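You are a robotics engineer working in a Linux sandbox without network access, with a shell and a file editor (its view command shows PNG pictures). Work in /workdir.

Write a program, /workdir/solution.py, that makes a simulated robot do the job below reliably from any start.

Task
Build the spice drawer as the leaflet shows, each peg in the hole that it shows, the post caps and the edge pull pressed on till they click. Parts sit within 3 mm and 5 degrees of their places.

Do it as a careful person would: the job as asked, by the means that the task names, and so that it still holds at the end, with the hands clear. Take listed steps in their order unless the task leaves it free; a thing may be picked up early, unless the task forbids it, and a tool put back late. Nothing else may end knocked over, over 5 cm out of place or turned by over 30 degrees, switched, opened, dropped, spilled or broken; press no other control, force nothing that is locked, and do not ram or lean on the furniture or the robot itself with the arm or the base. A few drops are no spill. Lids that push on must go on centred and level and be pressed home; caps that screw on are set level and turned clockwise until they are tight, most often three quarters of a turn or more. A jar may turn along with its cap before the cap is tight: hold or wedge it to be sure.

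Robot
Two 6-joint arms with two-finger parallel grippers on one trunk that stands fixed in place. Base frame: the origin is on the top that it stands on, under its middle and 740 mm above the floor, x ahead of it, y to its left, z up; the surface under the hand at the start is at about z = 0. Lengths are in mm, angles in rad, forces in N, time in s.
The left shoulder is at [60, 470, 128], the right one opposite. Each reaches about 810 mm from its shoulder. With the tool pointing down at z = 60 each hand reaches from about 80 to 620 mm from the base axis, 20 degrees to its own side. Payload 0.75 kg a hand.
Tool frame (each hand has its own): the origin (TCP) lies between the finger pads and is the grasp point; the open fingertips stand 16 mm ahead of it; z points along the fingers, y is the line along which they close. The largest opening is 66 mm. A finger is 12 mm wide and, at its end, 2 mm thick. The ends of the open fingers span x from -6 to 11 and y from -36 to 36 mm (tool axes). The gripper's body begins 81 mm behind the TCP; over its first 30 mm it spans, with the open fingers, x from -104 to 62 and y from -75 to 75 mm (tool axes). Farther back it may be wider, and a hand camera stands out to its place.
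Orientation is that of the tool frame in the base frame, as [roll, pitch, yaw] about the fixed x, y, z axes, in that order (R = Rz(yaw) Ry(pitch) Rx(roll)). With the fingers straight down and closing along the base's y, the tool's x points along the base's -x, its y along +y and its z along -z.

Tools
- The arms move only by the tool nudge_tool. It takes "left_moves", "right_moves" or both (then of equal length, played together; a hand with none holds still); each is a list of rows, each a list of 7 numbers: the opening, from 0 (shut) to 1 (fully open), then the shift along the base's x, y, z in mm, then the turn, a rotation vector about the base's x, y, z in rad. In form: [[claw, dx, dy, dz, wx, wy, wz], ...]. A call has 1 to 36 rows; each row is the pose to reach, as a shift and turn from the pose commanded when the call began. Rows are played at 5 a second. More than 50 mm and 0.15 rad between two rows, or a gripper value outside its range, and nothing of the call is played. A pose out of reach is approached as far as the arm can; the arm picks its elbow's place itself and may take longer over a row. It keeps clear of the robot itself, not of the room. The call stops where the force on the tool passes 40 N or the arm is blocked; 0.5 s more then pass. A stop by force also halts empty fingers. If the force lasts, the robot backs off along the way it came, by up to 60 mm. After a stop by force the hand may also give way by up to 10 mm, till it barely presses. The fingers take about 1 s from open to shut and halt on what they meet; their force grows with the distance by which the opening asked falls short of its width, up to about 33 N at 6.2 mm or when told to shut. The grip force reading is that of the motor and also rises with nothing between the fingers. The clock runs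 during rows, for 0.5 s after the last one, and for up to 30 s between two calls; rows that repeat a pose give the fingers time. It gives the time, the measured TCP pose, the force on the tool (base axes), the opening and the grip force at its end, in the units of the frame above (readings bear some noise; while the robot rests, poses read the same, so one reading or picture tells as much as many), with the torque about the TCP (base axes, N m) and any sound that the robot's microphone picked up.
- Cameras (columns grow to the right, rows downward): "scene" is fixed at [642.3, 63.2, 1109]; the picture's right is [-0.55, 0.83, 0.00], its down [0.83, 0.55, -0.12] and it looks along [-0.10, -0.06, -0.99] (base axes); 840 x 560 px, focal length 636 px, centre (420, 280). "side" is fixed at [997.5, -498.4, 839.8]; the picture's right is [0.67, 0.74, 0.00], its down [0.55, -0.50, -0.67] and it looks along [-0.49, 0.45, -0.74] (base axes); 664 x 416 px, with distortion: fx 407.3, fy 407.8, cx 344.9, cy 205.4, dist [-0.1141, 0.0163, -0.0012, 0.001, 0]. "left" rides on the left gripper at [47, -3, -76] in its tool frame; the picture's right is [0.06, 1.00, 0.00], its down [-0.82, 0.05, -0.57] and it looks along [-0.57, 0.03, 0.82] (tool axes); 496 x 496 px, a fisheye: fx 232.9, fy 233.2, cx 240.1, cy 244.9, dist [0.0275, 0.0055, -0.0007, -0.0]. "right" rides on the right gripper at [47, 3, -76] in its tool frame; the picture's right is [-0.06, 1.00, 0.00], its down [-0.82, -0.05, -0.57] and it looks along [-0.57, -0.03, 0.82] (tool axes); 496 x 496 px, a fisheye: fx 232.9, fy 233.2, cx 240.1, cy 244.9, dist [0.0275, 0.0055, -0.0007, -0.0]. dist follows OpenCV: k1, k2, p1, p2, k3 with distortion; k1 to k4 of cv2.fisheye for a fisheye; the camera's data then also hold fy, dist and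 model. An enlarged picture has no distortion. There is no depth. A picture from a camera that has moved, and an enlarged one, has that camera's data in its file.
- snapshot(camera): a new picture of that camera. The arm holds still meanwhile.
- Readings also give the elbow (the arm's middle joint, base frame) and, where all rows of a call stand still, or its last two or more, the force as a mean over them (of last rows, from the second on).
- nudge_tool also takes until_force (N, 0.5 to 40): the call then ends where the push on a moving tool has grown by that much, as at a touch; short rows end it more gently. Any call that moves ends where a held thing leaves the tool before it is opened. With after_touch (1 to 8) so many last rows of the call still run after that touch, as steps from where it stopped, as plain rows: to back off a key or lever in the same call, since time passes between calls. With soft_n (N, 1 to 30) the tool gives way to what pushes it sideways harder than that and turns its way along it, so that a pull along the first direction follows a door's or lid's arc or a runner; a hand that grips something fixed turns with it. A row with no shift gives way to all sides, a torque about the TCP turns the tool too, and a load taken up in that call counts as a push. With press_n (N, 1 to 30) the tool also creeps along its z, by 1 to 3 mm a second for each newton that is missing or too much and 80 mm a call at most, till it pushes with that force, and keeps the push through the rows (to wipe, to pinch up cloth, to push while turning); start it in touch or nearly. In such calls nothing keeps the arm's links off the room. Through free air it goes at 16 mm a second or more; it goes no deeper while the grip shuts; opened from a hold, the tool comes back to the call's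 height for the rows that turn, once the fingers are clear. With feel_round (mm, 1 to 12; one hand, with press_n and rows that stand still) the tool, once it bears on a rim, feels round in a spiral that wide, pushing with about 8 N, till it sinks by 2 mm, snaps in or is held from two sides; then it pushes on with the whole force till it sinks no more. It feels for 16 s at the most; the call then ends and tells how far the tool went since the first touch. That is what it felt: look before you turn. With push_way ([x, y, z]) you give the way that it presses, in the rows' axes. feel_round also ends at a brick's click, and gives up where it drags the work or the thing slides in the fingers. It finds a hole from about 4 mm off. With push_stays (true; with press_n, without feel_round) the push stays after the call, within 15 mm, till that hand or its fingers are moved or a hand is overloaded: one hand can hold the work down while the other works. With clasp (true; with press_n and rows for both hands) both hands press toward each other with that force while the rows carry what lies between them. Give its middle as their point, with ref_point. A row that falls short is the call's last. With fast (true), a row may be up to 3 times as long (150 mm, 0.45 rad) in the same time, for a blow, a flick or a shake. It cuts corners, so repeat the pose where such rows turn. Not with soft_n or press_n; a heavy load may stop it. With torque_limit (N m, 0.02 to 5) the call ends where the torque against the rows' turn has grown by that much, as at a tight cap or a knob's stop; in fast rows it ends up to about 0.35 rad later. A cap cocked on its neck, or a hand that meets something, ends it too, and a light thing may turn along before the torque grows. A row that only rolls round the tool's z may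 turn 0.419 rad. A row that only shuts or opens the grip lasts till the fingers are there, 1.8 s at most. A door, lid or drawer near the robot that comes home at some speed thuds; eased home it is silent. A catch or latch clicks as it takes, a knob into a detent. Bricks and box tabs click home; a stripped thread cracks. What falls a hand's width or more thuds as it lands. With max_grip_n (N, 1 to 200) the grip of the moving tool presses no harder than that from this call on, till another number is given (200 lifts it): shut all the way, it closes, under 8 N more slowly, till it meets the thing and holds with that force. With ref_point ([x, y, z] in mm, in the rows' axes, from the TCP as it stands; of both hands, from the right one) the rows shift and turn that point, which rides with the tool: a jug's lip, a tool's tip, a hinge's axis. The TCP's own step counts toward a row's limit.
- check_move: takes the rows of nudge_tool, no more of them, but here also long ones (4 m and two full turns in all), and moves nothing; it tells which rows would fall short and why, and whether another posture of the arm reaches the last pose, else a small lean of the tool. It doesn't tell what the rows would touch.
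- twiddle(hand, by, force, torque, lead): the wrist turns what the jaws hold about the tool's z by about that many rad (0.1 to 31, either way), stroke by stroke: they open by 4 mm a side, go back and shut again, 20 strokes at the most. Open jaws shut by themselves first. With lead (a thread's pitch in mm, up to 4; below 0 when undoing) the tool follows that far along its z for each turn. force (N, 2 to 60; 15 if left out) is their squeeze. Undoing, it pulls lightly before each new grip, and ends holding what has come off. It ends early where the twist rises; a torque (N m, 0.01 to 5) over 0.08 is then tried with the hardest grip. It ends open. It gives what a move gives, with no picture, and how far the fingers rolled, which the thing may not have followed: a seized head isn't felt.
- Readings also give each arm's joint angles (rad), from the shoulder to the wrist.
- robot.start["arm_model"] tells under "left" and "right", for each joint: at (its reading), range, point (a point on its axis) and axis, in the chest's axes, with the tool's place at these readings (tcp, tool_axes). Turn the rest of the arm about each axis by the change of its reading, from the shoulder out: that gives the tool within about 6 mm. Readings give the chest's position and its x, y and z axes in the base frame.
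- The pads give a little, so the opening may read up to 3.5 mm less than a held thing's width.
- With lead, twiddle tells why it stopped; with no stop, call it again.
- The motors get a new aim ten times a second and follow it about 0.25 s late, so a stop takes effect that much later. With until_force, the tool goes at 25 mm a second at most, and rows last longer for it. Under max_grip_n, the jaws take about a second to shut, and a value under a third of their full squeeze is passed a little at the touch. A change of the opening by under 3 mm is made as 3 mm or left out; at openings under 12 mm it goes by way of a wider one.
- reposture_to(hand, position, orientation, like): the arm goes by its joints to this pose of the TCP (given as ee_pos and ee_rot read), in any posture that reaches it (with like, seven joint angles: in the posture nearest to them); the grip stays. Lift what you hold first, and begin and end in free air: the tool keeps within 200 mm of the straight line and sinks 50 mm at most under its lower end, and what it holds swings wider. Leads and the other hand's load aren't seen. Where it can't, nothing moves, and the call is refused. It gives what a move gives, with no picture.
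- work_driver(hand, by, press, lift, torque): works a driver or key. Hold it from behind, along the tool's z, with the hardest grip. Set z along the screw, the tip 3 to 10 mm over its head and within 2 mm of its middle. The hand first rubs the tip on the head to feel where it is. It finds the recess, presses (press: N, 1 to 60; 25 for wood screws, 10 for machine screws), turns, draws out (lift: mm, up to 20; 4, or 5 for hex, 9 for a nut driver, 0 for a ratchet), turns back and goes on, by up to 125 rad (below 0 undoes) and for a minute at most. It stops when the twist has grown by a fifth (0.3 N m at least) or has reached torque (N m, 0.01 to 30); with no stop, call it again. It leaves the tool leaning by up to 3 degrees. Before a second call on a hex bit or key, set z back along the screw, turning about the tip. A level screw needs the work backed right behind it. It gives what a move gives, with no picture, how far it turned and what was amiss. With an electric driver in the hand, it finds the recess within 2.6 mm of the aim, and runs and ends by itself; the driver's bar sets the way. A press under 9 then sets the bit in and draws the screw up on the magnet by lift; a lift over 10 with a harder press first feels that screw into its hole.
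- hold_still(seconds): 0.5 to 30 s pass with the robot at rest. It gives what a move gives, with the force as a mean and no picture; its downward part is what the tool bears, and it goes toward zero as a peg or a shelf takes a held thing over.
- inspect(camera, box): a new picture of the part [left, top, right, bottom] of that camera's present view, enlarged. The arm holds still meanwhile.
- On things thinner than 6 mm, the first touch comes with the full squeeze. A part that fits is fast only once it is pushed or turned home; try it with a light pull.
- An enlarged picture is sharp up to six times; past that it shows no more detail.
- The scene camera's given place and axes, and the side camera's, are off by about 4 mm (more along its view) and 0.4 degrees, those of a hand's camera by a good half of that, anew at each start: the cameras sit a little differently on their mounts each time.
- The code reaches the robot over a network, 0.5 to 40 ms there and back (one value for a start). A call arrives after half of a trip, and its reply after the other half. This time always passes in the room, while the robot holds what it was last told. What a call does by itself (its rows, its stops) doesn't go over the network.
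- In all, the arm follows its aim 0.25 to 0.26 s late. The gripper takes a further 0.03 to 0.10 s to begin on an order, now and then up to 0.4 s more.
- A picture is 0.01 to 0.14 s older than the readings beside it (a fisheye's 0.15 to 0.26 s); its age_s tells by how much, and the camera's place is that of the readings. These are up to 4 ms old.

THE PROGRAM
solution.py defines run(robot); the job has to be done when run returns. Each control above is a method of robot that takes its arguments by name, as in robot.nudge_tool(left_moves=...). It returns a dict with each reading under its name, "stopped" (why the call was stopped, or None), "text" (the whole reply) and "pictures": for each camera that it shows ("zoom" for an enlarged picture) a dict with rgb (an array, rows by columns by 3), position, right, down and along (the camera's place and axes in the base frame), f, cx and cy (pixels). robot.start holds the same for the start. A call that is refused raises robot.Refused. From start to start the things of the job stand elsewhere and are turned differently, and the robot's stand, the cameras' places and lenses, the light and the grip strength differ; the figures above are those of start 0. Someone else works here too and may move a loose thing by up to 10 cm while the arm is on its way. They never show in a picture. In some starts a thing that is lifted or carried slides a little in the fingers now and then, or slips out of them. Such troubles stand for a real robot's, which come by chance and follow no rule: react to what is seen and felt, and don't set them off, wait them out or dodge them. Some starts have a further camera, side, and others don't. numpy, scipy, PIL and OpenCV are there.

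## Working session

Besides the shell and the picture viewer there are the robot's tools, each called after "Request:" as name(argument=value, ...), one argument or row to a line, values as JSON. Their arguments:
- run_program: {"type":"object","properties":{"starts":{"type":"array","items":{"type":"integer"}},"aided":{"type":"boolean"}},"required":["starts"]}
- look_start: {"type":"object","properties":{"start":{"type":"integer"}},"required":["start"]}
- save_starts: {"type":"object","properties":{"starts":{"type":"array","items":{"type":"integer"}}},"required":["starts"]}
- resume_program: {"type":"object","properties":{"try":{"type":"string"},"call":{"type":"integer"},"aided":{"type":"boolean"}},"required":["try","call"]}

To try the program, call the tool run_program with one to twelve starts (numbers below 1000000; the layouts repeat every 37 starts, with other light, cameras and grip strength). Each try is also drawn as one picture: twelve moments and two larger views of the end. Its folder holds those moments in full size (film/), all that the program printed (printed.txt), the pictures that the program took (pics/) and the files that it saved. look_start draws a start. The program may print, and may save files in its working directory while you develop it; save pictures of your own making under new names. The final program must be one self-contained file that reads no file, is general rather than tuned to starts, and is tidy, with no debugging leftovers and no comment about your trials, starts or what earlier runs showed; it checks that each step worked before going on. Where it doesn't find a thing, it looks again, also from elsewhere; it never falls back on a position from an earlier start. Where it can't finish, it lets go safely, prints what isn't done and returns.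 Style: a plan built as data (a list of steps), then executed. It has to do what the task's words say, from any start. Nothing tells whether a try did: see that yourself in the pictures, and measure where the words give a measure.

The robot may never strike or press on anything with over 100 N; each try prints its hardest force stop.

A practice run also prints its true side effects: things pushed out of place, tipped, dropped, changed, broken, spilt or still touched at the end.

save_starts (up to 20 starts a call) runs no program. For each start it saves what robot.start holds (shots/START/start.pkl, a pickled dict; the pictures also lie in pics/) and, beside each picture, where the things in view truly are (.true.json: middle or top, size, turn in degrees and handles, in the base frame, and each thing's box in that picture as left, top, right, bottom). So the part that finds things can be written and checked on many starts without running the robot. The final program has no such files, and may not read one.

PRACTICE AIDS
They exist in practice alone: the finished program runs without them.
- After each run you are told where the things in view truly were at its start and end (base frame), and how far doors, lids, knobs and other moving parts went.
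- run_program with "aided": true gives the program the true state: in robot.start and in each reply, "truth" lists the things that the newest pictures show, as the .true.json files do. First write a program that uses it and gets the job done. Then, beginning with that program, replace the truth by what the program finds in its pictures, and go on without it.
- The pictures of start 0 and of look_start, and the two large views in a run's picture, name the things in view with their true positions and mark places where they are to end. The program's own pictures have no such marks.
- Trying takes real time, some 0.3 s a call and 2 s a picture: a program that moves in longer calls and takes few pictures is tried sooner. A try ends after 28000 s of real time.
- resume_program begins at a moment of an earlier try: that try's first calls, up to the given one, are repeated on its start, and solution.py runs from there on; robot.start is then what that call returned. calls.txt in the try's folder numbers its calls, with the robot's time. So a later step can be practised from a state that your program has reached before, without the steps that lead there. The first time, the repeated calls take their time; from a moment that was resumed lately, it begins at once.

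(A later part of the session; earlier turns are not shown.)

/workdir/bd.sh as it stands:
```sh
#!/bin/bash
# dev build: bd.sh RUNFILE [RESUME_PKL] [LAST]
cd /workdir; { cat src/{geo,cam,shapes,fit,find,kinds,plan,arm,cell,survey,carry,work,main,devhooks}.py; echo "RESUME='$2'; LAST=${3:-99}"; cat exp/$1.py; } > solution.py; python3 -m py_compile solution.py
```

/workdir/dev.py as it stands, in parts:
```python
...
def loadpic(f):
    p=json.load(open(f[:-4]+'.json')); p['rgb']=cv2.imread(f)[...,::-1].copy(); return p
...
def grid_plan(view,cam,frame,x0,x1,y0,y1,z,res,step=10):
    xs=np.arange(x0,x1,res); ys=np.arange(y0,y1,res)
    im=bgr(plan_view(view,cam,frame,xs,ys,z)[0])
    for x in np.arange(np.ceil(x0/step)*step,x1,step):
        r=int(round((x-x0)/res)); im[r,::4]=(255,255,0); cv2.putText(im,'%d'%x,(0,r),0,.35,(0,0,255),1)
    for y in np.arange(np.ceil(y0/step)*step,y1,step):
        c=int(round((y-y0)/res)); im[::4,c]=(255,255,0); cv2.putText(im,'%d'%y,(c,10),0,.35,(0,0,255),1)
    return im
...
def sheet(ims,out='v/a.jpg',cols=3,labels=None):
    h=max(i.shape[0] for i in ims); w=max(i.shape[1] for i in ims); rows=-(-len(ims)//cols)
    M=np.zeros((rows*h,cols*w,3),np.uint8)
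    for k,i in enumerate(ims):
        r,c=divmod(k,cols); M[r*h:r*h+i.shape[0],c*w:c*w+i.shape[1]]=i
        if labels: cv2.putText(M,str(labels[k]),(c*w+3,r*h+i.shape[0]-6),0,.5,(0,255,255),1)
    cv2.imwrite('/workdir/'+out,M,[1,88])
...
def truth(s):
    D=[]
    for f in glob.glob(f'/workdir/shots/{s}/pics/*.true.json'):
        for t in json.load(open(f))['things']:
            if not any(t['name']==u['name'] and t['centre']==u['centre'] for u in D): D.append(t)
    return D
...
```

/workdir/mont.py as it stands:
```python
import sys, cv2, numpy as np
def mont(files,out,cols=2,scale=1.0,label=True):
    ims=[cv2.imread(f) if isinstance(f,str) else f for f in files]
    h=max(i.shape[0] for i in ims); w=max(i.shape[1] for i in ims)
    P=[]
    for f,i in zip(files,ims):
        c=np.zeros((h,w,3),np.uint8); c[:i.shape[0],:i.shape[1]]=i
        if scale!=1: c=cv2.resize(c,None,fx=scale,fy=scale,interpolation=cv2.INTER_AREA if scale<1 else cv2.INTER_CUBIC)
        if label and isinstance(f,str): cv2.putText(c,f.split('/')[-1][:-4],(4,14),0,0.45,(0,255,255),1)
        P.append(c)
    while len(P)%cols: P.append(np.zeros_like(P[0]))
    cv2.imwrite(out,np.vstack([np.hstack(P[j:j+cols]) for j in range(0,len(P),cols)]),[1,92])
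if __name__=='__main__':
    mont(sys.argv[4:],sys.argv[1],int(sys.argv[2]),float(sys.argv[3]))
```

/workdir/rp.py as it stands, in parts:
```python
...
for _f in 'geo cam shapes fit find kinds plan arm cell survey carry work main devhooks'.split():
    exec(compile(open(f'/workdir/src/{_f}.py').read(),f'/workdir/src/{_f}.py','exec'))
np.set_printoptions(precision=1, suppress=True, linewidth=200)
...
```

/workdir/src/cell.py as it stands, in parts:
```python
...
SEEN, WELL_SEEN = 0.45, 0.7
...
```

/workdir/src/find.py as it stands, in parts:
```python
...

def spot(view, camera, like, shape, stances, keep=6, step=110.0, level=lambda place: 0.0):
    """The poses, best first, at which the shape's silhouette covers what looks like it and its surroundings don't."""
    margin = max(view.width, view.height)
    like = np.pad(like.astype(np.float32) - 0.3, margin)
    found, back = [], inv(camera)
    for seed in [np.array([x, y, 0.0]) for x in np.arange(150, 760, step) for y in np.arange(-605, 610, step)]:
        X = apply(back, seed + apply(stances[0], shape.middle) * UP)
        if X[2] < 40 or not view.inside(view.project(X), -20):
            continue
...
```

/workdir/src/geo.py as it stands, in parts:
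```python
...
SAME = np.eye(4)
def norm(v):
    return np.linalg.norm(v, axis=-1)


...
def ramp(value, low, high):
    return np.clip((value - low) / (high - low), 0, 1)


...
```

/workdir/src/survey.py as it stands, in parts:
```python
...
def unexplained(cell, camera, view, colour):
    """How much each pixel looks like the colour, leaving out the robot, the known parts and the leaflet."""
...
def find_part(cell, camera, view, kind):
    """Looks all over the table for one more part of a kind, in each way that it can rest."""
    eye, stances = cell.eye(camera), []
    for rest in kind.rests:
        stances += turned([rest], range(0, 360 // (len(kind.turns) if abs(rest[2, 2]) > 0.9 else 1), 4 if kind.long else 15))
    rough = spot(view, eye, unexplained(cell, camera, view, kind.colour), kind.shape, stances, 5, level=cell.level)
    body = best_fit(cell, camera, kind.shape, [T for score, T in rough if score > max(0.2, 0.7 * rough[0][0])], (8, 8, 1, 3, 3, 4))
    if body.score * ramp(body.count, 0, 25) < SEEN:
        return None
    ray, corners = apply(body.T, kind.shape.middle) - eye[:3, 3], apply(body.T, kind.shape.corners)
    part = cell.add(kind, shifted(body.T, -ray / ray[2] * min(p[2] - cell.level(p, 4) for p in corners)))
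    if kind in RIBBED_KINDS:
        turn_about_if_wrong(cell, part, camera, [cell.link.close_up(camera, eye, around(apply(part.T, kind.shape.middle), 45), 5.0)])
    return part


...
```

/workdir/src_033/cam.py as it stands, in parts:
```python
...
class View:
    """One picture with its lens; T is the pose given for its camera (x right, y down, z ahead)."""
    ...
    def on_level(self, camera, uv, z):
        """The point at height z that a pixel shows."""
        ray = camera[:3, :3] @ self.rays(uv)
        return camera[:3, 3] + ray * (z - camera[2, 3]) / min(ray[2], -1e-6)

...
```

Request:
run_program(
  starts=[44,46,47,48],
  aided=true,
)

```text
start 44: the program ran to its end; ended at 85 s after 58 calls; force stops 0; side effects: none; picture: runs/034_start44/film.png
truly, at the start (base frame, mm): drawer bottom middle [520.0, -22.0, 11.0], turned 91.0 degrees; corner post middle [407.0, 204.0, 52.0], turned 89.0 degrees; corner post middle [408.0, 258.0, 52.0], turned 89.0 degrees; corner post middle [409.0, 312.0, 52.0], turned 89.0 degrees; corner post middle [410.0, 366.0, 52.0], turned 89.0 degrees; jar peg middle [672.0, -92.0, 34.0], turned -83.0 degrees; jar peg middle [478.0, 257.0, 41.0], turned 89.0 degrees; jar peg middle [479.0, 311.0, 41.0], turned 89.0 degrees; jar peg middle [333.0, 209.0, 34.0], turned -22.0 degrees; short divider middle [625.0, -410.0, 36.0], turned 90.0 degrees; short divider middle [625.0, -260.0, 36.0], turned 90.0 degrees; long divider middle [572.0, -335.0, 36.0], turned 90.0 degrees; plain side panel middle [525.0, -335.0, 44.0], turned 90.0 degrees; ribbed side panel middle [477.0, -335.0, 44.0], turned 90.0 degrees; back panel middle [427.0, -335.0, 44.0], turned 90.0 degrees; oak front panel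 middle [281.0, -405.0, 35.0], turned -92.0 degrees
truly, at the end (base frame, mm): drawer bottom middle [520.0, -22.0, 11.0], turned 91.0 degrees; corner post middle [407.0, 204.0, 52.0], turned 89.0 degrees; corner post middle [408.0, 258.0, 52.0], turned 89.0 degrees; corner post middle [409.0, 312.0, 52.0], turned 89.0 degrees; corner post middle [410.0, 366.0, 52.0], turned 89.0 degrees; jar peg middle [672.0, -92.0, 34.0], turned -83.0 degrees; jar peg middle [478.0, 257.0, 41.0], turned 89.0 degrees; jar peg middle [479.0, 311.0, 41.0], turned 89.0 degrees; jar peg middle [333.0, 209.0, 34.0], turned -22.0 degrees; short divider middle [625.0, -410.0, 36.0], turned 90.0 degrees; short divider middle [625.0, -260.0, 36.0], turned 90.0 degrees; long divider middle [572.0, -335.0, 36.0], turned 90.0 degrees; plain side panel middle [525.0, -335.0, 44.0], turned 90.0 degrees; ribbed side panel middle [477.0, -335.0, 44.0], turned 90.0 degrees; back panel middle [427.0, -335.0, 44.0], turned 90.0 degrees; oak front panel middle [281.0, -405.0, 35.0], turned -92.0 degrees

start 46: the program ran to its end; ended at 70 s after 47 calls; force stops 0; side effects: none; picture: runs/034_start46/film.png
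truly, at the start (base frame, mm): drawer bottom middle [524.0, -83.0, 11.0], turned 95.0 degrees; corner post middle [410.0, 144.0, 52.0], turned 90.0 degrees; corner post middle [410.0, 198.0, 52.0], turned 90.0 degrees; corner post middle [410.0, 252.0, 52.0], turned 90.0 degrees; corner post middle [410.0, 306.0, 52.0], turned 90.0 degrees; jar peg middle [507.0, 368.0, 34.0], turned -36.0 degrees; jar peg middle [480.0, 198.0, 41.0], turned 90.0 degrees; jar peg middle [480.0, 252.0, 41.0], turned 90.0 degrees; jar peg middle [344.0, 62.0, 34.0], turned -50.0 degrees; short divider middle [625.0, -460.0, 36.0], turned 90.0 degrees; short divider middle [625.0, -310.0, 36.0], turned 90.0 degrees; long divider middle [572.0, -385.0, 36.0], turned 90.0 degrees; plain side panel middle [525.0, -385.0, 44.0], turned 90.0 degrees; ribbed side panel middle [477.0, -385.0, 44.0], turned 90.0 degrees; back panel middle [427.0, -385.0, 44.0], turned 90.0 degrees; oak front panel middle [372.0, -385.0, 44.0], turned 90.0 degrees
truly, at the end (base frame, mm): drawer bottom middle [524.0, -83.0, 11.0], turned 95.0 degrees; corner post middle [410.0, 144.0, 52.0], turned 90.0 degrees; corner post middle [410.0, 198.0, 52.0], turned 90.0 degrees; corner post middle [410.0, 252.0, 52.0], turned 90.0 degrees; corner post middle [410.0, 306.0, 52.0], turned 90.0 degrees; jar peg middle [507.0, 368.0, 34.0], turned -36.0 degrees; jar peg middle [480.0, 198.0, 41.0], turned 90.0 degrees; jar peg middle [480.0, 252.0, 41.0], turned 90.0 degrees; jar peg middle [344.0, 62.0, 34.0], turned -50.0 degrees; short divider middle [625.0, -460.0, 36.0], turned 90.0 degrees; short divider middle [625.0, -310.0, 36.0], turned 90.0 degrees; long divider middle [572.0, -385.0, 36.0], turned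 90.0 degrees; plain side panel middle [525.0, -385.0, 44.0], turned 90.0 degrees; ribbed side panel middle [477.0, -385.0, 44.0], turned 90.0 degrees; back panel middle [427.0, -385.0, 44.0], turned 90.0 degrees; oak front panel middle [372.0, -385.0, 44.0], turned 90.0 degrees

start 47: the program ran to its end; ended at 73 s after 54 calls; force stops 0; side effects: none; picture: runs/034_start47/film.png
truly, at the start (base frame, mm): drawer bottom middle [516.0, -38.0, 11.0], turned 88.0 degrees; corner post middle [410.0, 194.0, 52.0], turned 90.0 degrees; corner post middle [410.0, 248.0, 52.0], turned 90.0 degrees; corner post middle [410.0, 302.0, 52.0], turned 90.0 degrees; corner post middle [410.0, 356.0, 52.0], turned 90.0 degrees; jar peg middle [676.0, 243.0, 34.0], turned -150.0 degrees; jar peg middle [480.0, 248.0, 41.0], turned 90.0 degrees; jar peg middle [480.0, 302.0, 41.0], turned 90.0 degrees; jar peg middle [327.0, 339.0, 34.0], turned -173.0 degrees; short divider middle [625.0, -410.0, 36.0], turned 90.0 degrees; short divider middle [625.0, -260.0, 36.0], turned 90.0 degrees; long divider middle [572.0, -335.0, 36.0], turned 90.0 degrees; plain side panel middle [525.0, -335.0, 44.0], turned 90.0 degrees; ribbed side panel middle [477.0, -335.0, 44.0], turned 90.0 degrees; back panel middle [427.0, -335.0, 44.0], turned 90.0 degrees; oak front panel middle [372.0, -335.0, 44.0], turned 90.0 degrees
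truly, at the end (base frame, mm): drawer bottom middle [516.0, -38.0, 11.0], turned 88.0 degrees; corner post middle [410.0, 194.0, 52.0], turned 90.0 degrees; corner post middle [410.0, 248.0, 52.0], turned 90.0 degrees; corner post middle [410.0, 302.0, 52.0], turned 90.0 degrees; corner post middle [410.0, 356.0, 52.0], turned 90.0 degrees; jar peg middle [676.0, 243.0, 34.0], turned -150.0 degrees; jar peg middle [480.0, 248.0, 41.0], turned 90.0 degrees; jar peg middle [480.0, 302.0, 41.0], turned 90.0 degrees; jar peg middle [327.0, 339.0, 34.0], turned -173.0 degrees; short divider middle [625.0, -410.0, 36.0], turned 90.0 degrees; short divider middle [625.0, -260.0, 36.0], turned 90.0 degrees; long divider middle [572.0, -335.0, 36.0], turned 90.0 degrees; plain side panel middle [525.0, -335.0, 44.0], turned 90.0 degrees; ribbed side panel middle [477.0, -335.0, 44.0], turned 90.0 degrees; back panel middle [427.0, -335.0, 44.0], turned 90.0 degrees; oak front panel middle [372.0, -335.0, 44.0], turned 90.0 degrees

start 48: the program ran to its end; ended at 73 s after 53 calls; force stops 0; side effects: none; picture: runs/034_start48/film.png
truly, at the start (base frame, mm): drawer bottom middle [479.0, -62.0, 11.0], turned 91.0 degrees; corner post middle [405.0, 147.0, 52.0], turned 88.0 degrees; corner post middle [407.0, 201.0, 52.0], turned 88.0 degrees; corner post middle [409.0, 255.0, 52.0], turned 88.0 degrees; corner post middle [411.0, 309.0, 52.0], turned 88.0 degrees; jar peg middle [654.0, -121.0, 34.0], turned -164.0 degrees; jar peg middle [477.0, 198.0, 41.0], turned 88.0 degrees; jar peg middle [479.0, 252.0, 41.0], turned 88.0 degrees; jar peg middle [651.0, 50.0, 34.0], turned -61.0 degrees; short divider middle [625.0, -460.0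, 36.0], turned 90.0 degrees; short divider middle [625.0, -310.0, 36.0], turned 90.0 degrees; long divider middle [572.0, -385.0, 36.0], turned 90.0 degrees; plain side panel middle [525.0, -385.0, 44.0], turned 90.0 degrees; ribbed side panel middle [477.0, -385.0, 44.0], turned 90.0 degrees; back panel middle [427.0, -385.0, 44.0], turned 90.0 degrees; oak front panel middle [372.0, -385.0, 44.0], turned 90.0 degrees
truly, at the end (base frame, mm): drawer bottom middle [479.0, -62.0, 11.0], turned 91.0 degrees; corner post middle [405.0, 147.0, 52.0], turned 88.0 degrees; corner post middle [407.0, 201.0, 52.0], turned 88.0 degrees; corner post middle [409.0, 255.0, 52.0], turned 88.0 degrees; corner post middle [411.0, 309.0, 52.0], turned 88.0 degrees; jar peg middle [654.0, -121.0, 34.0], turned -164.0 degrees; jar peg middle [477.0, 198.0, 41.0], turned 88.0 degrees; jar peg middle [479.0, 252.0, 41.0], turned 88.0 degrees; jar peg middle [651.0, 50.0, 34.0], turned -61.0 degrees; short divider middle [625.0, -460.0, 36.0], turned 90.0 degrees; short divider middle [625.0, -310.0, 36.0], turned 90.0 degrees; long divider middle [572.0, -385.0, 36.0], turned 90.0 degrees; plain side panel middle [525.0, -385.0, 44.0], turned 90.0 degrees; ribbed side panel middle [477.0, -385.0, 44.0], turned 90.0 degrees; back panel middle [427.0, -385.0, 44.0], turned 90.0 degrees; oak front panel middle [372.0, -385.0, 44.0], turned 90.0 degrees
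```

```bash
cd /workdir && cat runs/034_start44/log.txt | cut -c1-260; for s in 46 47 48; do grep -h "TROUBLE\|holes\|things\|checkpoint\|fit \|Error" runs/034_start$s/log.txt | cut -c1-250; done
```

```text
   miss l [ 0.4 -0.5  6.5] [ 11.  -2. -20. -16.   7.   5.]
   miss r [ 0.4 -0.4  9.3] [-27.   5. -36.  32.  22. -21.]
  #1 fit scene 0.77/589 [306.5 -54.   -0.   -0.9 -29.   -3.8]
  #2 fit scene 0.64/553 [309.2 -15.5  -0.   -1.  -29.   -3.8]
  #3 fit scene 0.79/2082 [ 529.3 -338.9    9.     0.    -0.    -0. ]
  #4 fit scene 0.79/1462 [513.5 279.9  19.   -0.    0.   -1.1]
  #5 fit scene 0.54/1374 [512.4 225.9  19.   -0.   -0.   -1.1]
  #6 fit scene 0.49/1485 [514.6 334.   19.   -0.   -0.   -1.1]
  #7 fit scene 0.83/767 [525.1 -25.1  22.   -0.   -0.    0.6]
  board [-0.  0. -0. -0.  0.  0.] from home [-0.  0. -0. -0.  0.  0.]
  #8 above back 0.87/322 [-0.1 -0.4  0.  -0.1 -0.  -0. ] err[ 4.5 -3.8 -0. ] ribbed 0.85/303 [ 0.  -0.2 -0.   0.   0.  -0. ] err[ 4.6 -3.9  0. ] plain 0.96/238 [ 0.1  0.1 -0.  -0.1  0.   0. ] err[ 4.2 -3.9 -0. ] long 0.89/266 [-0.2  0.   0.  -0.  -0.   0. ] er
  #9 above cap 0.55/122 [ 0.9  0.  -0.  -0.   0.   0.1] cap 0.60/123 [-0.1  0.1 -0.  -0.   0.   0.1] cap 0.66/123 [ 0.6 -0.  -0.  -0.   0.   0.1] cap 0.65/123 [ 0.4  0.  -0.  -0.   0.   0.1] post 0.90/111 [-0.2  0.1  0.  -0.1  0.   0.1] err[ 4.7 -3.   0.2] pos
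  #10 fit scene 0.79/588 [ 282.  -408.9   -0.1    0.3   -0.1   88.1]
  #11 fit scene 0.79/654 [ 282.  -408.9   -0.1    0.1    0.3  -91.9]
  ribs oak front panel [-0.  20.6]
  #12 fit scene 0.32/139 [ 291.1 -630.5    8.9   90.1   -0.    -0. ]
  #13 fit scene 0.35/139 [ 285.9 -677.9    8.8    0.1  127.   127.5]
  #14 fit scene 0.33/129 [291.9 581.6   8.8   0.6 126.7 127.2]
  #15 fit scene 0.31/133 [287.4 627.5   8.9  90.1  -0.5  -0.5]
  #16 fit scene 0.62/104 [676.6 -95.4  11.2  -0.2   0.   -0. ]
  #17 fit scene 0.36/139 [ 291.  -629.9    8.6   89.2    0.2    0.2]
  #18 fit scene 0.33/140 [ 291.1 -681.6    9.     0.1 -127.5 -127. ]
  #19 fit scene 0.35/129 [291.9 583.3   8.7   0.8 126.3 127.6]
  #20 fit scene 0.33/133 [287.4 627.4   9.   90.4  -0.6  -0.6]
  #21 fit scene 0.71/119 [337.2 206.   11.1  -0.1   0.1   0. ]
mount [ 2.   3.4  0.3 -0.   0.  -0. ] 0.9677755227274725
  #22 cal drawer 0.78/239
  cal 0.79 [ 6.7  2.3  8.3  3.3  1.2 -0.7] [ 0.2  0.9  0.4  0.2 -0.  -0. ]
  #23 cal drawer 0.92/216
  cal 0.92 [-0.4  1.5 -0.1  0.5 -0.4 -0.3] [ 0.3  0.7 -0.1  0.1 -0.1 -0.1]
  #24 cal drawer 0.92/175
  cal 0.91 [ 0.4 -1.8  0.5 -0.2  0.   0.1] [ 0.  -1.3 -0.1 -0.2 -0.   0.1]
  #25 cal drawer 0.92/207
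  cal 0.90 [-0.5  0.8  0.4  0.2  0.1  0. ] [-0.4  0.6  0.3  0.1  0.1  0. ]
  #26 fit scene 0.83/767 [525.1 -25.1  22.   -0.   -0.    0.6]
  board [-0.  0. -0. -0.  0.  0.] from home [-0.  0. -0. -0.  0.  0.]
mount [ 0.7 -0.6 -4.   0.   0.  -0. ] 0.9415624187977181
  #27 cal drawer 0.88/214
  cal 0.87 [ 0.5  3.8 -1.3 -0.2 -1.8  0.5] [ 0.2  0.2 -0.1  0.  -0.  -0. ]
  #28 cal drawer 0.88/195
  cal 0.85 [-1.5 -3.5 -1.7 -0.6 -0.2  0. ] [-0.1 -0.6 -0.4 -0.1  0.  -0. ]
  #29 cal drawer 0.85/148
  cal 0.82 [ 0.1 -0.8  0.6 -0.1  0.1  0.3] [-0.2 -0.6  0.5 -0.   0.1  0.1]
  #30 cal drawer 0.82/216
  cal 0.82 [-1.5 -0.4  0.5  0.   0.2  0.2] [-1.  -0.4  0.4  0.   0.1  0.2]
  #31 fit scene 0.83/767 [525.1 -25.1  22.   -0.    0.    0.6]
  board [ 0.  0. -0. -0.  0.  0.] from home [-0.   0.1 -0.  -0.   0.   0. ]
== checkpoint 00 call 58 robot time 84.2 real 103 cpu 27
holes [(-66, 64), (-22, 30), (22, 98), (66, 30)]
things ('peg', array([482.9, 253.4,  40.9])) ('peg', array([484. , 307.4,  40.9])) ('oak front panel', array([ 284.8, -408.9,   35.6])) ('peg', array([676.6, -95.3,  33.1])) ('peg', array([337.2, 206. ,  33.1]))
  #1 fit scene 0.65/462 [298.  -65.2  -0.    1.5 -29.4   5.7]
  #2 fit scene 0.29/522 [287.4 -71.7   0.   -0.  -29.8  -0.1]
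  #3 fit scene 0.80/1871 [ 536.1 -384.1    9.     0.    -0.     0. ]
  #4 fit scene 0.60/1862 [ 536.1 -362.5    9.    -0.    -0.     0. ]
  #5 fit scene 0.53/1906 [ 536.1 -414.5    9.    -0.    -0.     0. ]
  #6 fit scene 0.78/1257 [520.9 226.6  19.    0.   -0.    0.1]
  #7 fit scene 0.95/557 [535.  -82.2  22.    0.   -0.    4.6]
  #10 fit scene 0.73/99 [355.1  63.5  11.2   0.1  -0.2   0. ]
  #11 fit scene 0.71/105 [517.2 370.9  11.2  -0.   -0.2   0. ]
  #12 fit scene 0.71/105 [517.2 370.9  11.2  -0.1  -0.2   0. ]
  #17 fit scene 0.95/557 [535.  -82.2  22.    0.   -0.    4.6]
  #22 fit scene 0.95/557 [535.  -82.2  22.    0.   -0.    4.6]
== checkpoint 00 call 47 robot time 69.8 real 76 cpu 13
holes [(-66, 64), (-22, 30), (22, 98), (66, 30)]
things ('oak front panel', array([ 383.4, -384.4,   44. ])) ('peg', array([490.8, 199.5,  40.9])) ('peg', array([490.8, 253.6,  40.9])) ('peg', array([355. ,  63.5,  33.1])) ('peg', array([517.1, 370.9,  33.1]))
  #1 fit scene 0.78/482 [287.1 -17.    0.1   0.7 -30.8   2.3]
  #2 fit scene 0.67/518 [282.6 -25.1  -0.    0.6 -29.3   2. ]
  #3 fit scene 0.74/1933 [ 529.7 -331.9    9.     0.    -0.    -0.4]
  #4 fit scene 0.81/1344 [518.9 278.9  19.    0.   -0.   -0.4]
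  #5 fit scene 0.55/1341 [518.5 225.3  19.    0.   -0.   -0.2]
  #6 fit scene 0.50/1357 [519.1 332.8  19.    0.   -0.   -0.5]
  #7 fit scene 0.86/683 [523.1 -34.9  22.    0.   -0.   -2.7]
  #10 fit scene 0.78/104 [685.  246.1  11.2   0.2  -0.2  -0. ]
  #11 fit scene 0.39/127 [ 303.1 -668.2    8.9    0.2  127.2  127.2]
  #12 fit scene 0.37/111 [306.6 630.2   9.   90.6  -0.8  -0.8]
  #13 fit scene 0.37/105 [310.7 591.2   9.    0.7 127.5 126.5]
  #14 fit scene 0.39/120 [ 298.6 -623.1    8.8   89.7   -0.1   -0.1]
  #15 fit scene 0.39/126 [ 303.  -667.9    8.7    0.5  126.5  127.7]
  #16 fit scene 0.36/111 [306.6 630.4   9.2  90.9  -0.9  -0.9]
  #17 fit scene 0.41/122 [ 298.8 -622.6    9.1   90.4   -0.4   -0.4]
  #18 fit scene 0.33/105 [310.7 592.7   8.9   0.7 127.  126.9]
  #19 fit scene 0.68/108 [336.  344.1  11.2  -0.1  -0.3   0. ]
  #24 fit scene 0.86/683 [523.1 -34.9  22.    0.   -0.   -2.7]
  #29 fit scene 0.86/683 [523.1 -34.9  22.    0.   -0.   -2.7]
== checkpoint 00 call 54 robot time 72.8 real 83 cpu 16
holes [(-66, 64), (-22, 30), (22, 98), (66, 30)]
things ('oak front panel', array([ 376.9, -330.9,   44. ])) ('peg', array([488.6, 251.8,  40.9])) ('peg', array([488.9, 306. ,  40.9])) ('peg', array([684.9, 246. ,  33.1])) ('peg', array([335.9, 344.1,  33.1]))
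  #1 fit scene 0.85/335 [278.3 -33.1   0.1   1.7 -29.4   6.4]
  #2 fit scene 0.40/343 [291.8 -32.7  -0.2   1.7 -32.1   6.2]
  #3 fit scene 0.66/2358 [ 521.2 -378.7    9.     0.     0.    -0.3]
  #4 fit scene 0.48/2340 [ 521.4 -360.3    9.    -0.     0.    -0.3]
  #5 fit scene 0.74/1481 [506.9 231.1  19.    0.    0.   -2.3]
  #6 fit scene 0.91/859 [477.3 -55.4  22.    0.   -0.    1.1]
  #9 fit scene 0.72/128 [ 651.3 -114.8   11.2    0.2    0.    -0. ]
  #10 fit scene 0.72/130 [648.9  56.2  11.2   0.2   0.    0. ]
  #11 fit scene 0.32/125 [368.3 536.7   9.    0.6 127.3 126.7]
  #12 fit scene 0.37/122 [368.9 590.7   8.8  89.8  -0.5  -0.5]
  #13 fit scene 0.28/139 [ 364.5 -660.3    8.9   89.8   -0.1   -0.1]
  #14 fit scene 0.71/130 [648.9  56.2  11.2   0.2   0.    0. ]
  #15 fit scene 0.32/125 [368.3 536.7   9.    0.6 127.3 126.7]
  #16 fit scene 0.37/122 [368.9 590.7   8.8  89.8  -0.5  -0.5]
  #17 fit scene 0.29/141 [ 364.5 -663.1    9.    90.1   -0.2   -0.2]
  #18 fit scene 0.28/148 [ 361.1 -703.3    9.     0.2  127.3  127.1]
  #23 fit scene 0.91/859 [477.3 -55.4  22.    0.   -0.    1.1]
  #28 fit scene 0.92/859 [477.3 -55.4  22.    0.   -0.    1.1]
== checkpoint 00 call 53 robot time 72.9 real 82 cpu 16
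holes [(-66, 64), (-22, 30), (22, 98), (66, 30)]
things ('oak front panel', array([ 368.9, -377.9,   44. ])) ('peg', array([475.6, 205.1,  40.9])) ('peg', array([477.9, 259.2,  40.9])) ('peg', array([ 651.3, -114.9,   33.1])) ('peg', array([648.9,  56.1,  33.1]))
```

```bash
cd /workdir && cat > /tmp/tb.py <<'E'
from dev import *
ims=[]
for s in range(0,37,3):
    v=View(loadpic(f'shots/{s}/pics/000_scene.png'))
    im=grid_plan(v,v.T,SAME,-100,900,-800,800,0,4,100)
    ims.append(im)
sheet(ims[:12],cols=4,labels=list(range(0,37,3)))
P=np.array([t['centre'] for s in range(37) for t in truth(s) if 'peg' in t['name'] or 'oak' in t['name']]); print(P.min(0),P.max(0))
E
./py /tmp/tb.py
```

```text
[ 173. -447.   11.] [686. 502.  44.]
```

View /workdir/v/a.jpg

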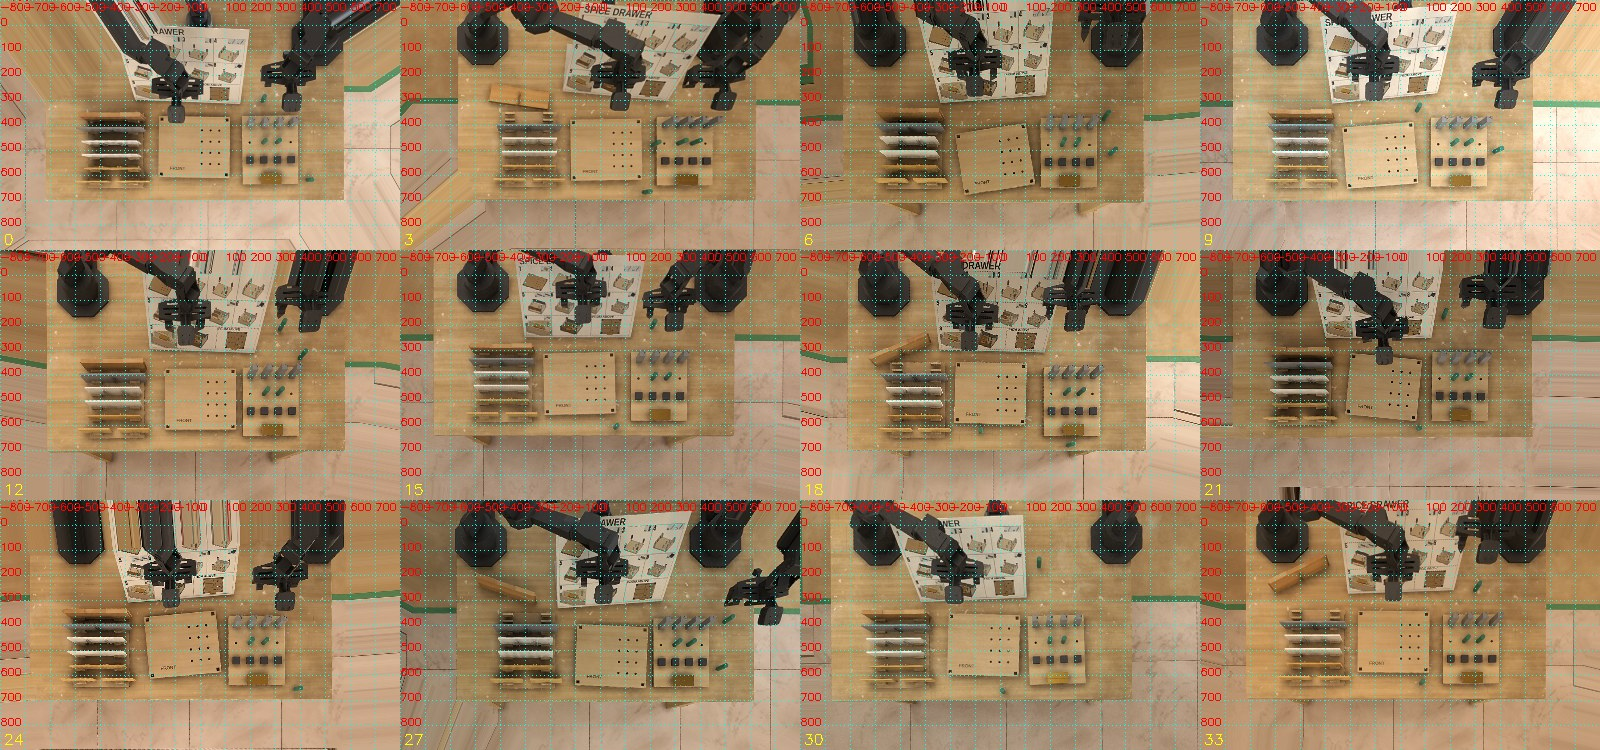

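```bash
cd /workdir && cat > sub.py <<'E'
def sub(f,a,b,n=1):
    f='/workdir/src/'+f+'.py'; s=open(f).read(); assert a in s,(f,a); open(f,'w').write(s.replace(a,b) if n==0 else s.replace(a,b,n))
def cut(f,a,b,new):
    f='/workdir/src/'+f+'.py'; s=open(f).read(); i=s.index(a); j=s.index(b,i) if b else len(s); open(f,'w').write(s[:i]+new+s[j:])
E
./py - <<'E'
from sub import *
sub('find','''def spot(view''','''def without_long_patches(view, camera, like, most):
    """Leaves out the patches that reach farther than most across the table, such as tape on the floor."""
    _, patches, boxes, _ = cv2.connectedComponentsWithStats((like > 0.3).astype(np.uint8))
    long = [norm(view.on_level(camera, b[:2], 0) - view.on_level(camera, b[:2] + b[2:4], 0)) > most for b in boxes]
    return like * ~np.array(long)[patches]


def spot(view''')
sub('survey','''    rough = spot(view, eye, unexplained(cell, camera, view, kind.colour), kind.shape, stances, 5, level=cell.level)
''','''    like = unexplained(cell, camera, view, kind.colour)
    rough = spot(view, eye, like if kind.long else without_long_patches(view, eye, like, 140), kind.shape, stances, 5, level=cell.level)
''')
sub('survey','if body.score * ramp(body.count, 0, 25) < SEEN:','if body.score * ramp(body.count, 0, 25) < 0.5:')
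E
./bd.sh run "" 99
```

```text
(no output)
```

Request:
run_program(
  starts=[44,46,47,48],
  aided=true,
)

```text
start 44: the program ran to its end; ended at 266 s after 177 calls; force stops 0; side effects: dr peg2 is still touched; dr peg2 does not stay where it was left; picture: runs/035_start44/film.png
truly, at the start (base frame, mm): drawer bottom middle [520.0, -22.0, 11.0], turned 91.0 degrees; corner post middle [407.0, 204.0, 52.0], turned 89.0 degrees; corner post middle [408.0, 258.0, 52.0], turned 89.0 degrees; corner post middle [409.0, 312.0, 52.0], turned 89.0 degrees; corner post middle [410.0, 366.0, 52.0], turned 89.0 degrees; jar peg middle [672.0, -92.0, 34.0], turned -83.0 degrees; jar peg middle [478.0, 257.0, 41.0], turned 89.0 degrees; jar peg middle [479.0, 311.0, 41.0], turned 89.0 degrees; jar peg middle [333.0, 209.0, 34.0], turned -22.0 degrees; short divider middle [625.0, -410.0, 36.0], turned 90.0 degrees; short divider middle [625.0, -260.0, 36.0], turned 90.0 degrees; long divider middle [572.0, -335.0, 36.0], turned 90.0 degrees; plain side panel middle [525.0, -335.0, 44.0], turned 90.0 degrees; ribbed side panel middle [477.0, -335.0, 44.0], turned 90.0 degrees; back panel middle [427.0, -335.0, 44.0], turned 90.0 degrees; oak front panel middle [281.0, -405.0, 35.0], turned -92.0 degrees
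truly, at the end (base frame, mm): drawer bottom middle [520.0, -21.0, 11.0], turned 91.0 degrees; corner post middle [407.0, 205.0, 52.0], turned 89.0 degrees; corner post middle [408.0, 258.0, 52.0], turned 89.0 degrees; corner post middle [409.0, 312.0, 52.0], turned 89.0 degrees; corner post middle [410.0, 366.0, 52.0], turned 89.0 degrees; jar peg middle [672.0, -92.0, 34.0], turned -83.0 degrees; jar peg middle [469.0, -1.0, 31.0], turned 20.0 degrees; jar peg middle [497.0, 8.0, 69.0], turned -179.0 degrees; jar peg middle [333.0, 209.0, 34.0], turned -22.0 degrees; short divider middle [625.0, -410.0, 36.0], turned 90.0 degrees; short divider middle [625.0, -260.0, 36.0], turned 90.0 degrees; long divider middle [572.0, -335.0, 36.0], turned 90.0 degrees; plain side panel middle [525.0, -335.0, 44.0], turned 90.0 degrees; ribbed side panel middle [477.0, -335.0, 44.0], turned 90.0 degrees; back panel middle [427.0, -335.0, 44.0], turned 90.0 degrees; oak front panel middle [281.0, -405.0, 35.0], turned -92.0 degrees
Trying again, as things aren't where they were.
Trying again, as things aren't where they were.
Trying again, as things aren't where they were.
Trying again, as things aren't where they were.
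Trying again, as things aren't where they were.
odies = cell.from_hand(arm, {part: HELD if search is SLID else SHIFTED}, used, around(arm.T[:3, 3], 30) if points is None else points, [(part, search)])
  File "solution.py", line 1504, in from_hand
    raise Trouble("things aren't where they were")
<run_path>.Trouble: things aren't where they were

start 46: the program ran to its end; ended at 1002 s after 630 calls; force stops 0; side effects: dr right is still touched; picture: runs/035_start46/film.png
truly, at the start (base frame, mm): drawer bottom middle [524.0, -83.0, 11.0], turned 95.0 degrees; corner post middle [410.0, 144.0, 52.0], turned 90.0 degrees; corner post middle [410.0, 198.0, 52.0], turned 90.0 degrees; corner post middle [410.0, 252.0, 52.0], turned 90.0 degrees; corner post middle [410.0, 306.0, 52.0], turned 90.0 degrees; jar peg middle [507.0, 368.0, 34.0], turned -36.0 degrees; jar peg middle [480.0, 198.0, 41.0], turned 90.0 degrees; jar peg middle [480.0, 252.0, 41.0], turned 90.0 degrees; jar peg middle [344.0, 62.0, 34.0], turned -50.0 degrees; short divider middle [625.0, -460.0, 36.0], turned 90.0 degrees; short divider middle [625.0, -310.0, 36.0], turned 90.0 degrees; long divider middle [572.0, -385.0, 36.0], turned 90.0 degrees; plain side panel middle [525.0, -385.0, 44.0], turned 90.0 degrees; ribbed side panel middle [477.0, -385.0, 44.0], turned 90.0 degrees; back panel middle [427.0, -385.0, 44.0], turned 90.0 degrees; oak front panel middle [372.0, -385.0, 44.0], turned 90.0 degrees
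truly, at the end (base frame, mm): drawer bottom middle [501.0, -59.0, 11.0], turned 77.0 degrees; corner post middle [424.0, 90.0, 55.0], turned -102.0 degrees; corner post middle [366.0, -160.0, 55.0], turned -13.0 degrees; corner post middle [639.0, 39.0, 56.0], turned 167.0 degrees; corner post middle [577.0, -209.0, 55.0], turned 77.0 degrees; jar peg middle [592.0, -72.0, 31.0], turned 79.0 degrees; jar peg middle [451.0, 17.0, 44.0], turned 114.0 degrees; jar peg middle [544.0, 31.0, 44.0], turned 137.0 degrees; jar peg middle [486.0, -25.0, 44.0], turned -63.0 degrees; short divider middle [625.0, -460.0, 36.0], turned 90.0 degrees; short divider middle [625.0, -310.0, 36.0], turned 90.0 degrees; long divider middle [572.0, -385.0, 36.0], turned 90.0 degrees; plain side panel middle [547.0, 62.0, 99.0], turned 169.0 degrees; ribbed side panel middle [472.0, -181.0, 57.0], turned 167.0 degrees; back panel middle [427.0, -385.0, 44.0], turned 90.0 degrees; oak front panel middle [372.0, -385.0, 44.0], turned 90.0 degrees
Trying again, as the post didn't go home.
Trying again, as the plain side panel didn't go home.
Trying again, as the plain side panel didn't go home.
Trying again, as the plain side panel didn't go home.
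Trying again, as the plain side panel didn't go home.
Trying again, as the plain side panel didn't go home.
b)
    ~~~~~~~~^^^^^
  File "solution.py", line 2082, in slide_in
    job.check_seat(first, second)
    ~~~~~~~~~~~~~~^^^^^^^^^^^^^^^
  File "solution.py", line 2028, in check_seat
    raise Trouble(f"the {self.part.kind.name} didn't go home")
<run_path>.Trouble: the plain side panel didn't go home

start 47: the program ran to its end; ended at 988 s after 589 calls; force stops 0; side effects: none; picture: runs/035_start47/film.png
truly, at the start (base frame, mm): drawer bottom middle [516.0, -38.0, 11.0], turned 88.0 degrees; corner post middle [410.0, 194.0, 52.0], turned 90.0 degrees; corner post middle [410.0, 248.0, 52.0], turned 90.0 degrees; corner post middle [410.0, 302.0, 52.0], turned 90.0 degrees; corner post middle [410.0, 356.0, 52.0], turned 90.0 degrees; jar peg middle [676.0, 243.0, 34.0], turned -150.0 degrees; jar peg middle [480.0, 248.0, 41.0], turned 90.0 degrees; jar peg middle [480.0, 302.0, 41.0], turned 90.0 degrees; jar peg middle [327.0, 339.0, 34.0], turned -173.0 degrees; short divider middle [625.0, -410.0, 36.0], turned 90.0 degrees; short divider middle [625.0, -260.0, 36.0], turned 90.0 degrees; long divider middle [572.0, -335.0, 36.0], turned 90.0 degrees; plain side panel middle [525.0, -335.0, 44.0], turned 90.0 degrees; ribbed side panel middle [477.0, -335.0, 44.0], turned 90.0 degrees; back panel middle [427.0, -335.0, 44.0], turned 90.0 degrees; oak front panel middle [372.0, -335.0, 44.0], turned 90.0 degrees
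truly, at the end (base frame, mm): drawer bottom middle [496.0, -27.0, 11.0], turned 72.0 degrees; corner post middle [433.0, 128.0, 55.0], turned -108.0 degrees; corner post middle [353.0, -115.0, 55.0], turned -18.0 degrees; corner post middle [638.0, 61.0, 55.0], turned 162.0 degrees; corner post middle [558.0, -183.0, 55.0], turned 72.0 degrees; jar peg middle [547.0, 59.0, 44.0], turned 177.0 degrees; jar peg middle [453.0, 54.0, 44.0], turned -120.0 degrees; jar peg middle [484.0, 8.0, 44.0], turned 162.0 degrees; jar peg middle [567.0, -19.0, 44.0], turned -142.0 degrees; short divider middle [622.0, -404.0, 36.0], turned 91.0 degrees; short divider middle [619.0, -254.0, 36.0], turned 91.0 degrees; long divider middle [568.0, -330.0, 36.0], turned 91.0 degrees; plain side panel middle [521.0, -331.0, 44.0], turned 91.0 degrees; ribbed side panel middle [456.0, -146.0, 57.0], turned 162.0 degrees; back panel middle [420.0, -334.0, 44.0], turned 92.0 degrees; oak front panel middle [368.0, -335.0, 44.0], turned 92.0 degrees
Trying again, as the peg didn't find its way in.
Trying again, as the post didn't go home.
Trying again, as the post didn't go home.
Trying again, as the post didn't go home.
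Trying again, as the post didn't go home.
Trying again, as the post didn't go home.
Trying again, as the ribbed side panel didn't go home.
Trying again, as things aren't where they were.
Trying again, as things aren't where they were.
Trying again, as things aren't where they were.
Trying again, as things aren't where they were.
Trying again, as things aren't where they were.
EANING if part.kind in (PEG_KIND, POST_KIND) else STANDING}, cell.fixtures, around((part.T @ grip.G)[:3, 3], 35), [(part, NEARBY)] if look == 0 else ())
  File "solution.py", line 1504, in from_hand
    raise Trouble("things aren't where they were")
<run_path>.Trouble: things aren't where they were

start 48: the program ran to its end; ended at 884 s after 558 calls; force stops 0; side effects: dr left is still touched; picture: runs/035_start48/film.png
truly, at the start (base frame, mm): drawer bottom middle [479.0, -62.0, 11.0], turned 91.0 degrees; corner post middle [405.0, 147.0, 52.0], turned 88.0 degrees; corner post middle [407.0, 201.0, 52.0], turned 88.0 degrees; corner post middle [409.0, 255.0, 52.0], turned 88.0 degrees; corner post middle [411.0, 309.0, 52.0], turned 88.0 degrees; jar peg middle [654.0, -121.0, 34.0], turned -164.0 degrees; jar peg middle [477.0, 198.0, 41.0], turned 88.0 degrees; jar peg middle [479.0, 252.0, 41.0], turned 88.0 degrees; jar peg middle [651.0, 50.0, 34.0], turned -61.0 degrees; short divider middle [625.0, -460.0, 36.0], turned 90.0 degrees; short divider middle [625.0, -310.0, 36.0], turned 90.0 degrees; long divider middle [572.0, -385.0, 36.0], turned 90.0 degrees; plain side panel middle [525.0, -385.0, 44.0], turned 90.0 degrees; ribbed side panel middle [477.0, -385.0, 44.0], turned 90.0 degrees; back panel middle [427.0, -385.0, 44.0], turned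 90.0 degrees; oak front panel middle [372.0, -385.0, 44.0], turned 90.0 degrees
truly, at the end (base frame, mm): drawer bottom middle [462.0, -73.0, 11.0], turned 81.0 degrees; corner post middle [375.0, 69.0, 55.0], turned -99.0 degrees; corner post middle [336.0, -183.0, 55.0], turned -8.0 degrees; corner post middle [588.0, 38.0, 55.0], turned 171.0 degrees; corner post middle [550.0, -215.0, 55.0], turned 82.0 degrees; jar peg middle [532.0, -53.0, 44.0], turned -105.0 degrees; jar peg middle [406.0, 0.0, 44.0], turned -178.0 degrees; jar peg middle [445.0, -40.0, 44.0], turned 98.0 degrees; jar peg middle [499.0, 21.0, 44.0], turned -159.0 degrees; short divider middle [625.0, -460.0, 36.0], turned 90.0 degrees; short divider middle [625.0, -310.0, 36.0], turned 90.0 degrees; long divider middle [572.0, -385.0, 36.0], turned 90.0 degrees; plain side panel middle [525.0, -385.0, 44.0], turned 90.0 degrees; ribbed side panel middle [444.0, -197.0, 57.0], turned 172.0 degrees; back panel middle [427.0, -385.0, 44.0], turned 90.0 degrees; oak front panel middle [372.0, -385.0, 44.0], turned 90.0 degrees
Trying again, as the peg didn't go home.
Trying again, as the ribbed side panel didn't go home.
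Trying again, as the ribbed side panel didn't go home.
Trying again, as the ribbed side panel didn't go home.
Trying again, as the ribbed side panel didn't go home.
Trying again, as the ribbed side panel didn't go home.
)
    ~~~~~~~~^^^^^
  File "solution.py", line 2082, in slide_in
    job.check_seat(first, second)
    ~~~~~~~~~~~~~~^^^^^^^^^^^^^^^
  File "solution.py", line 2028, in check_seat
    raise Trouble(f"the {self.part.kind.name} didn't go home")
<run_path>.Trouble: the ribbed side panel didn't go home
```

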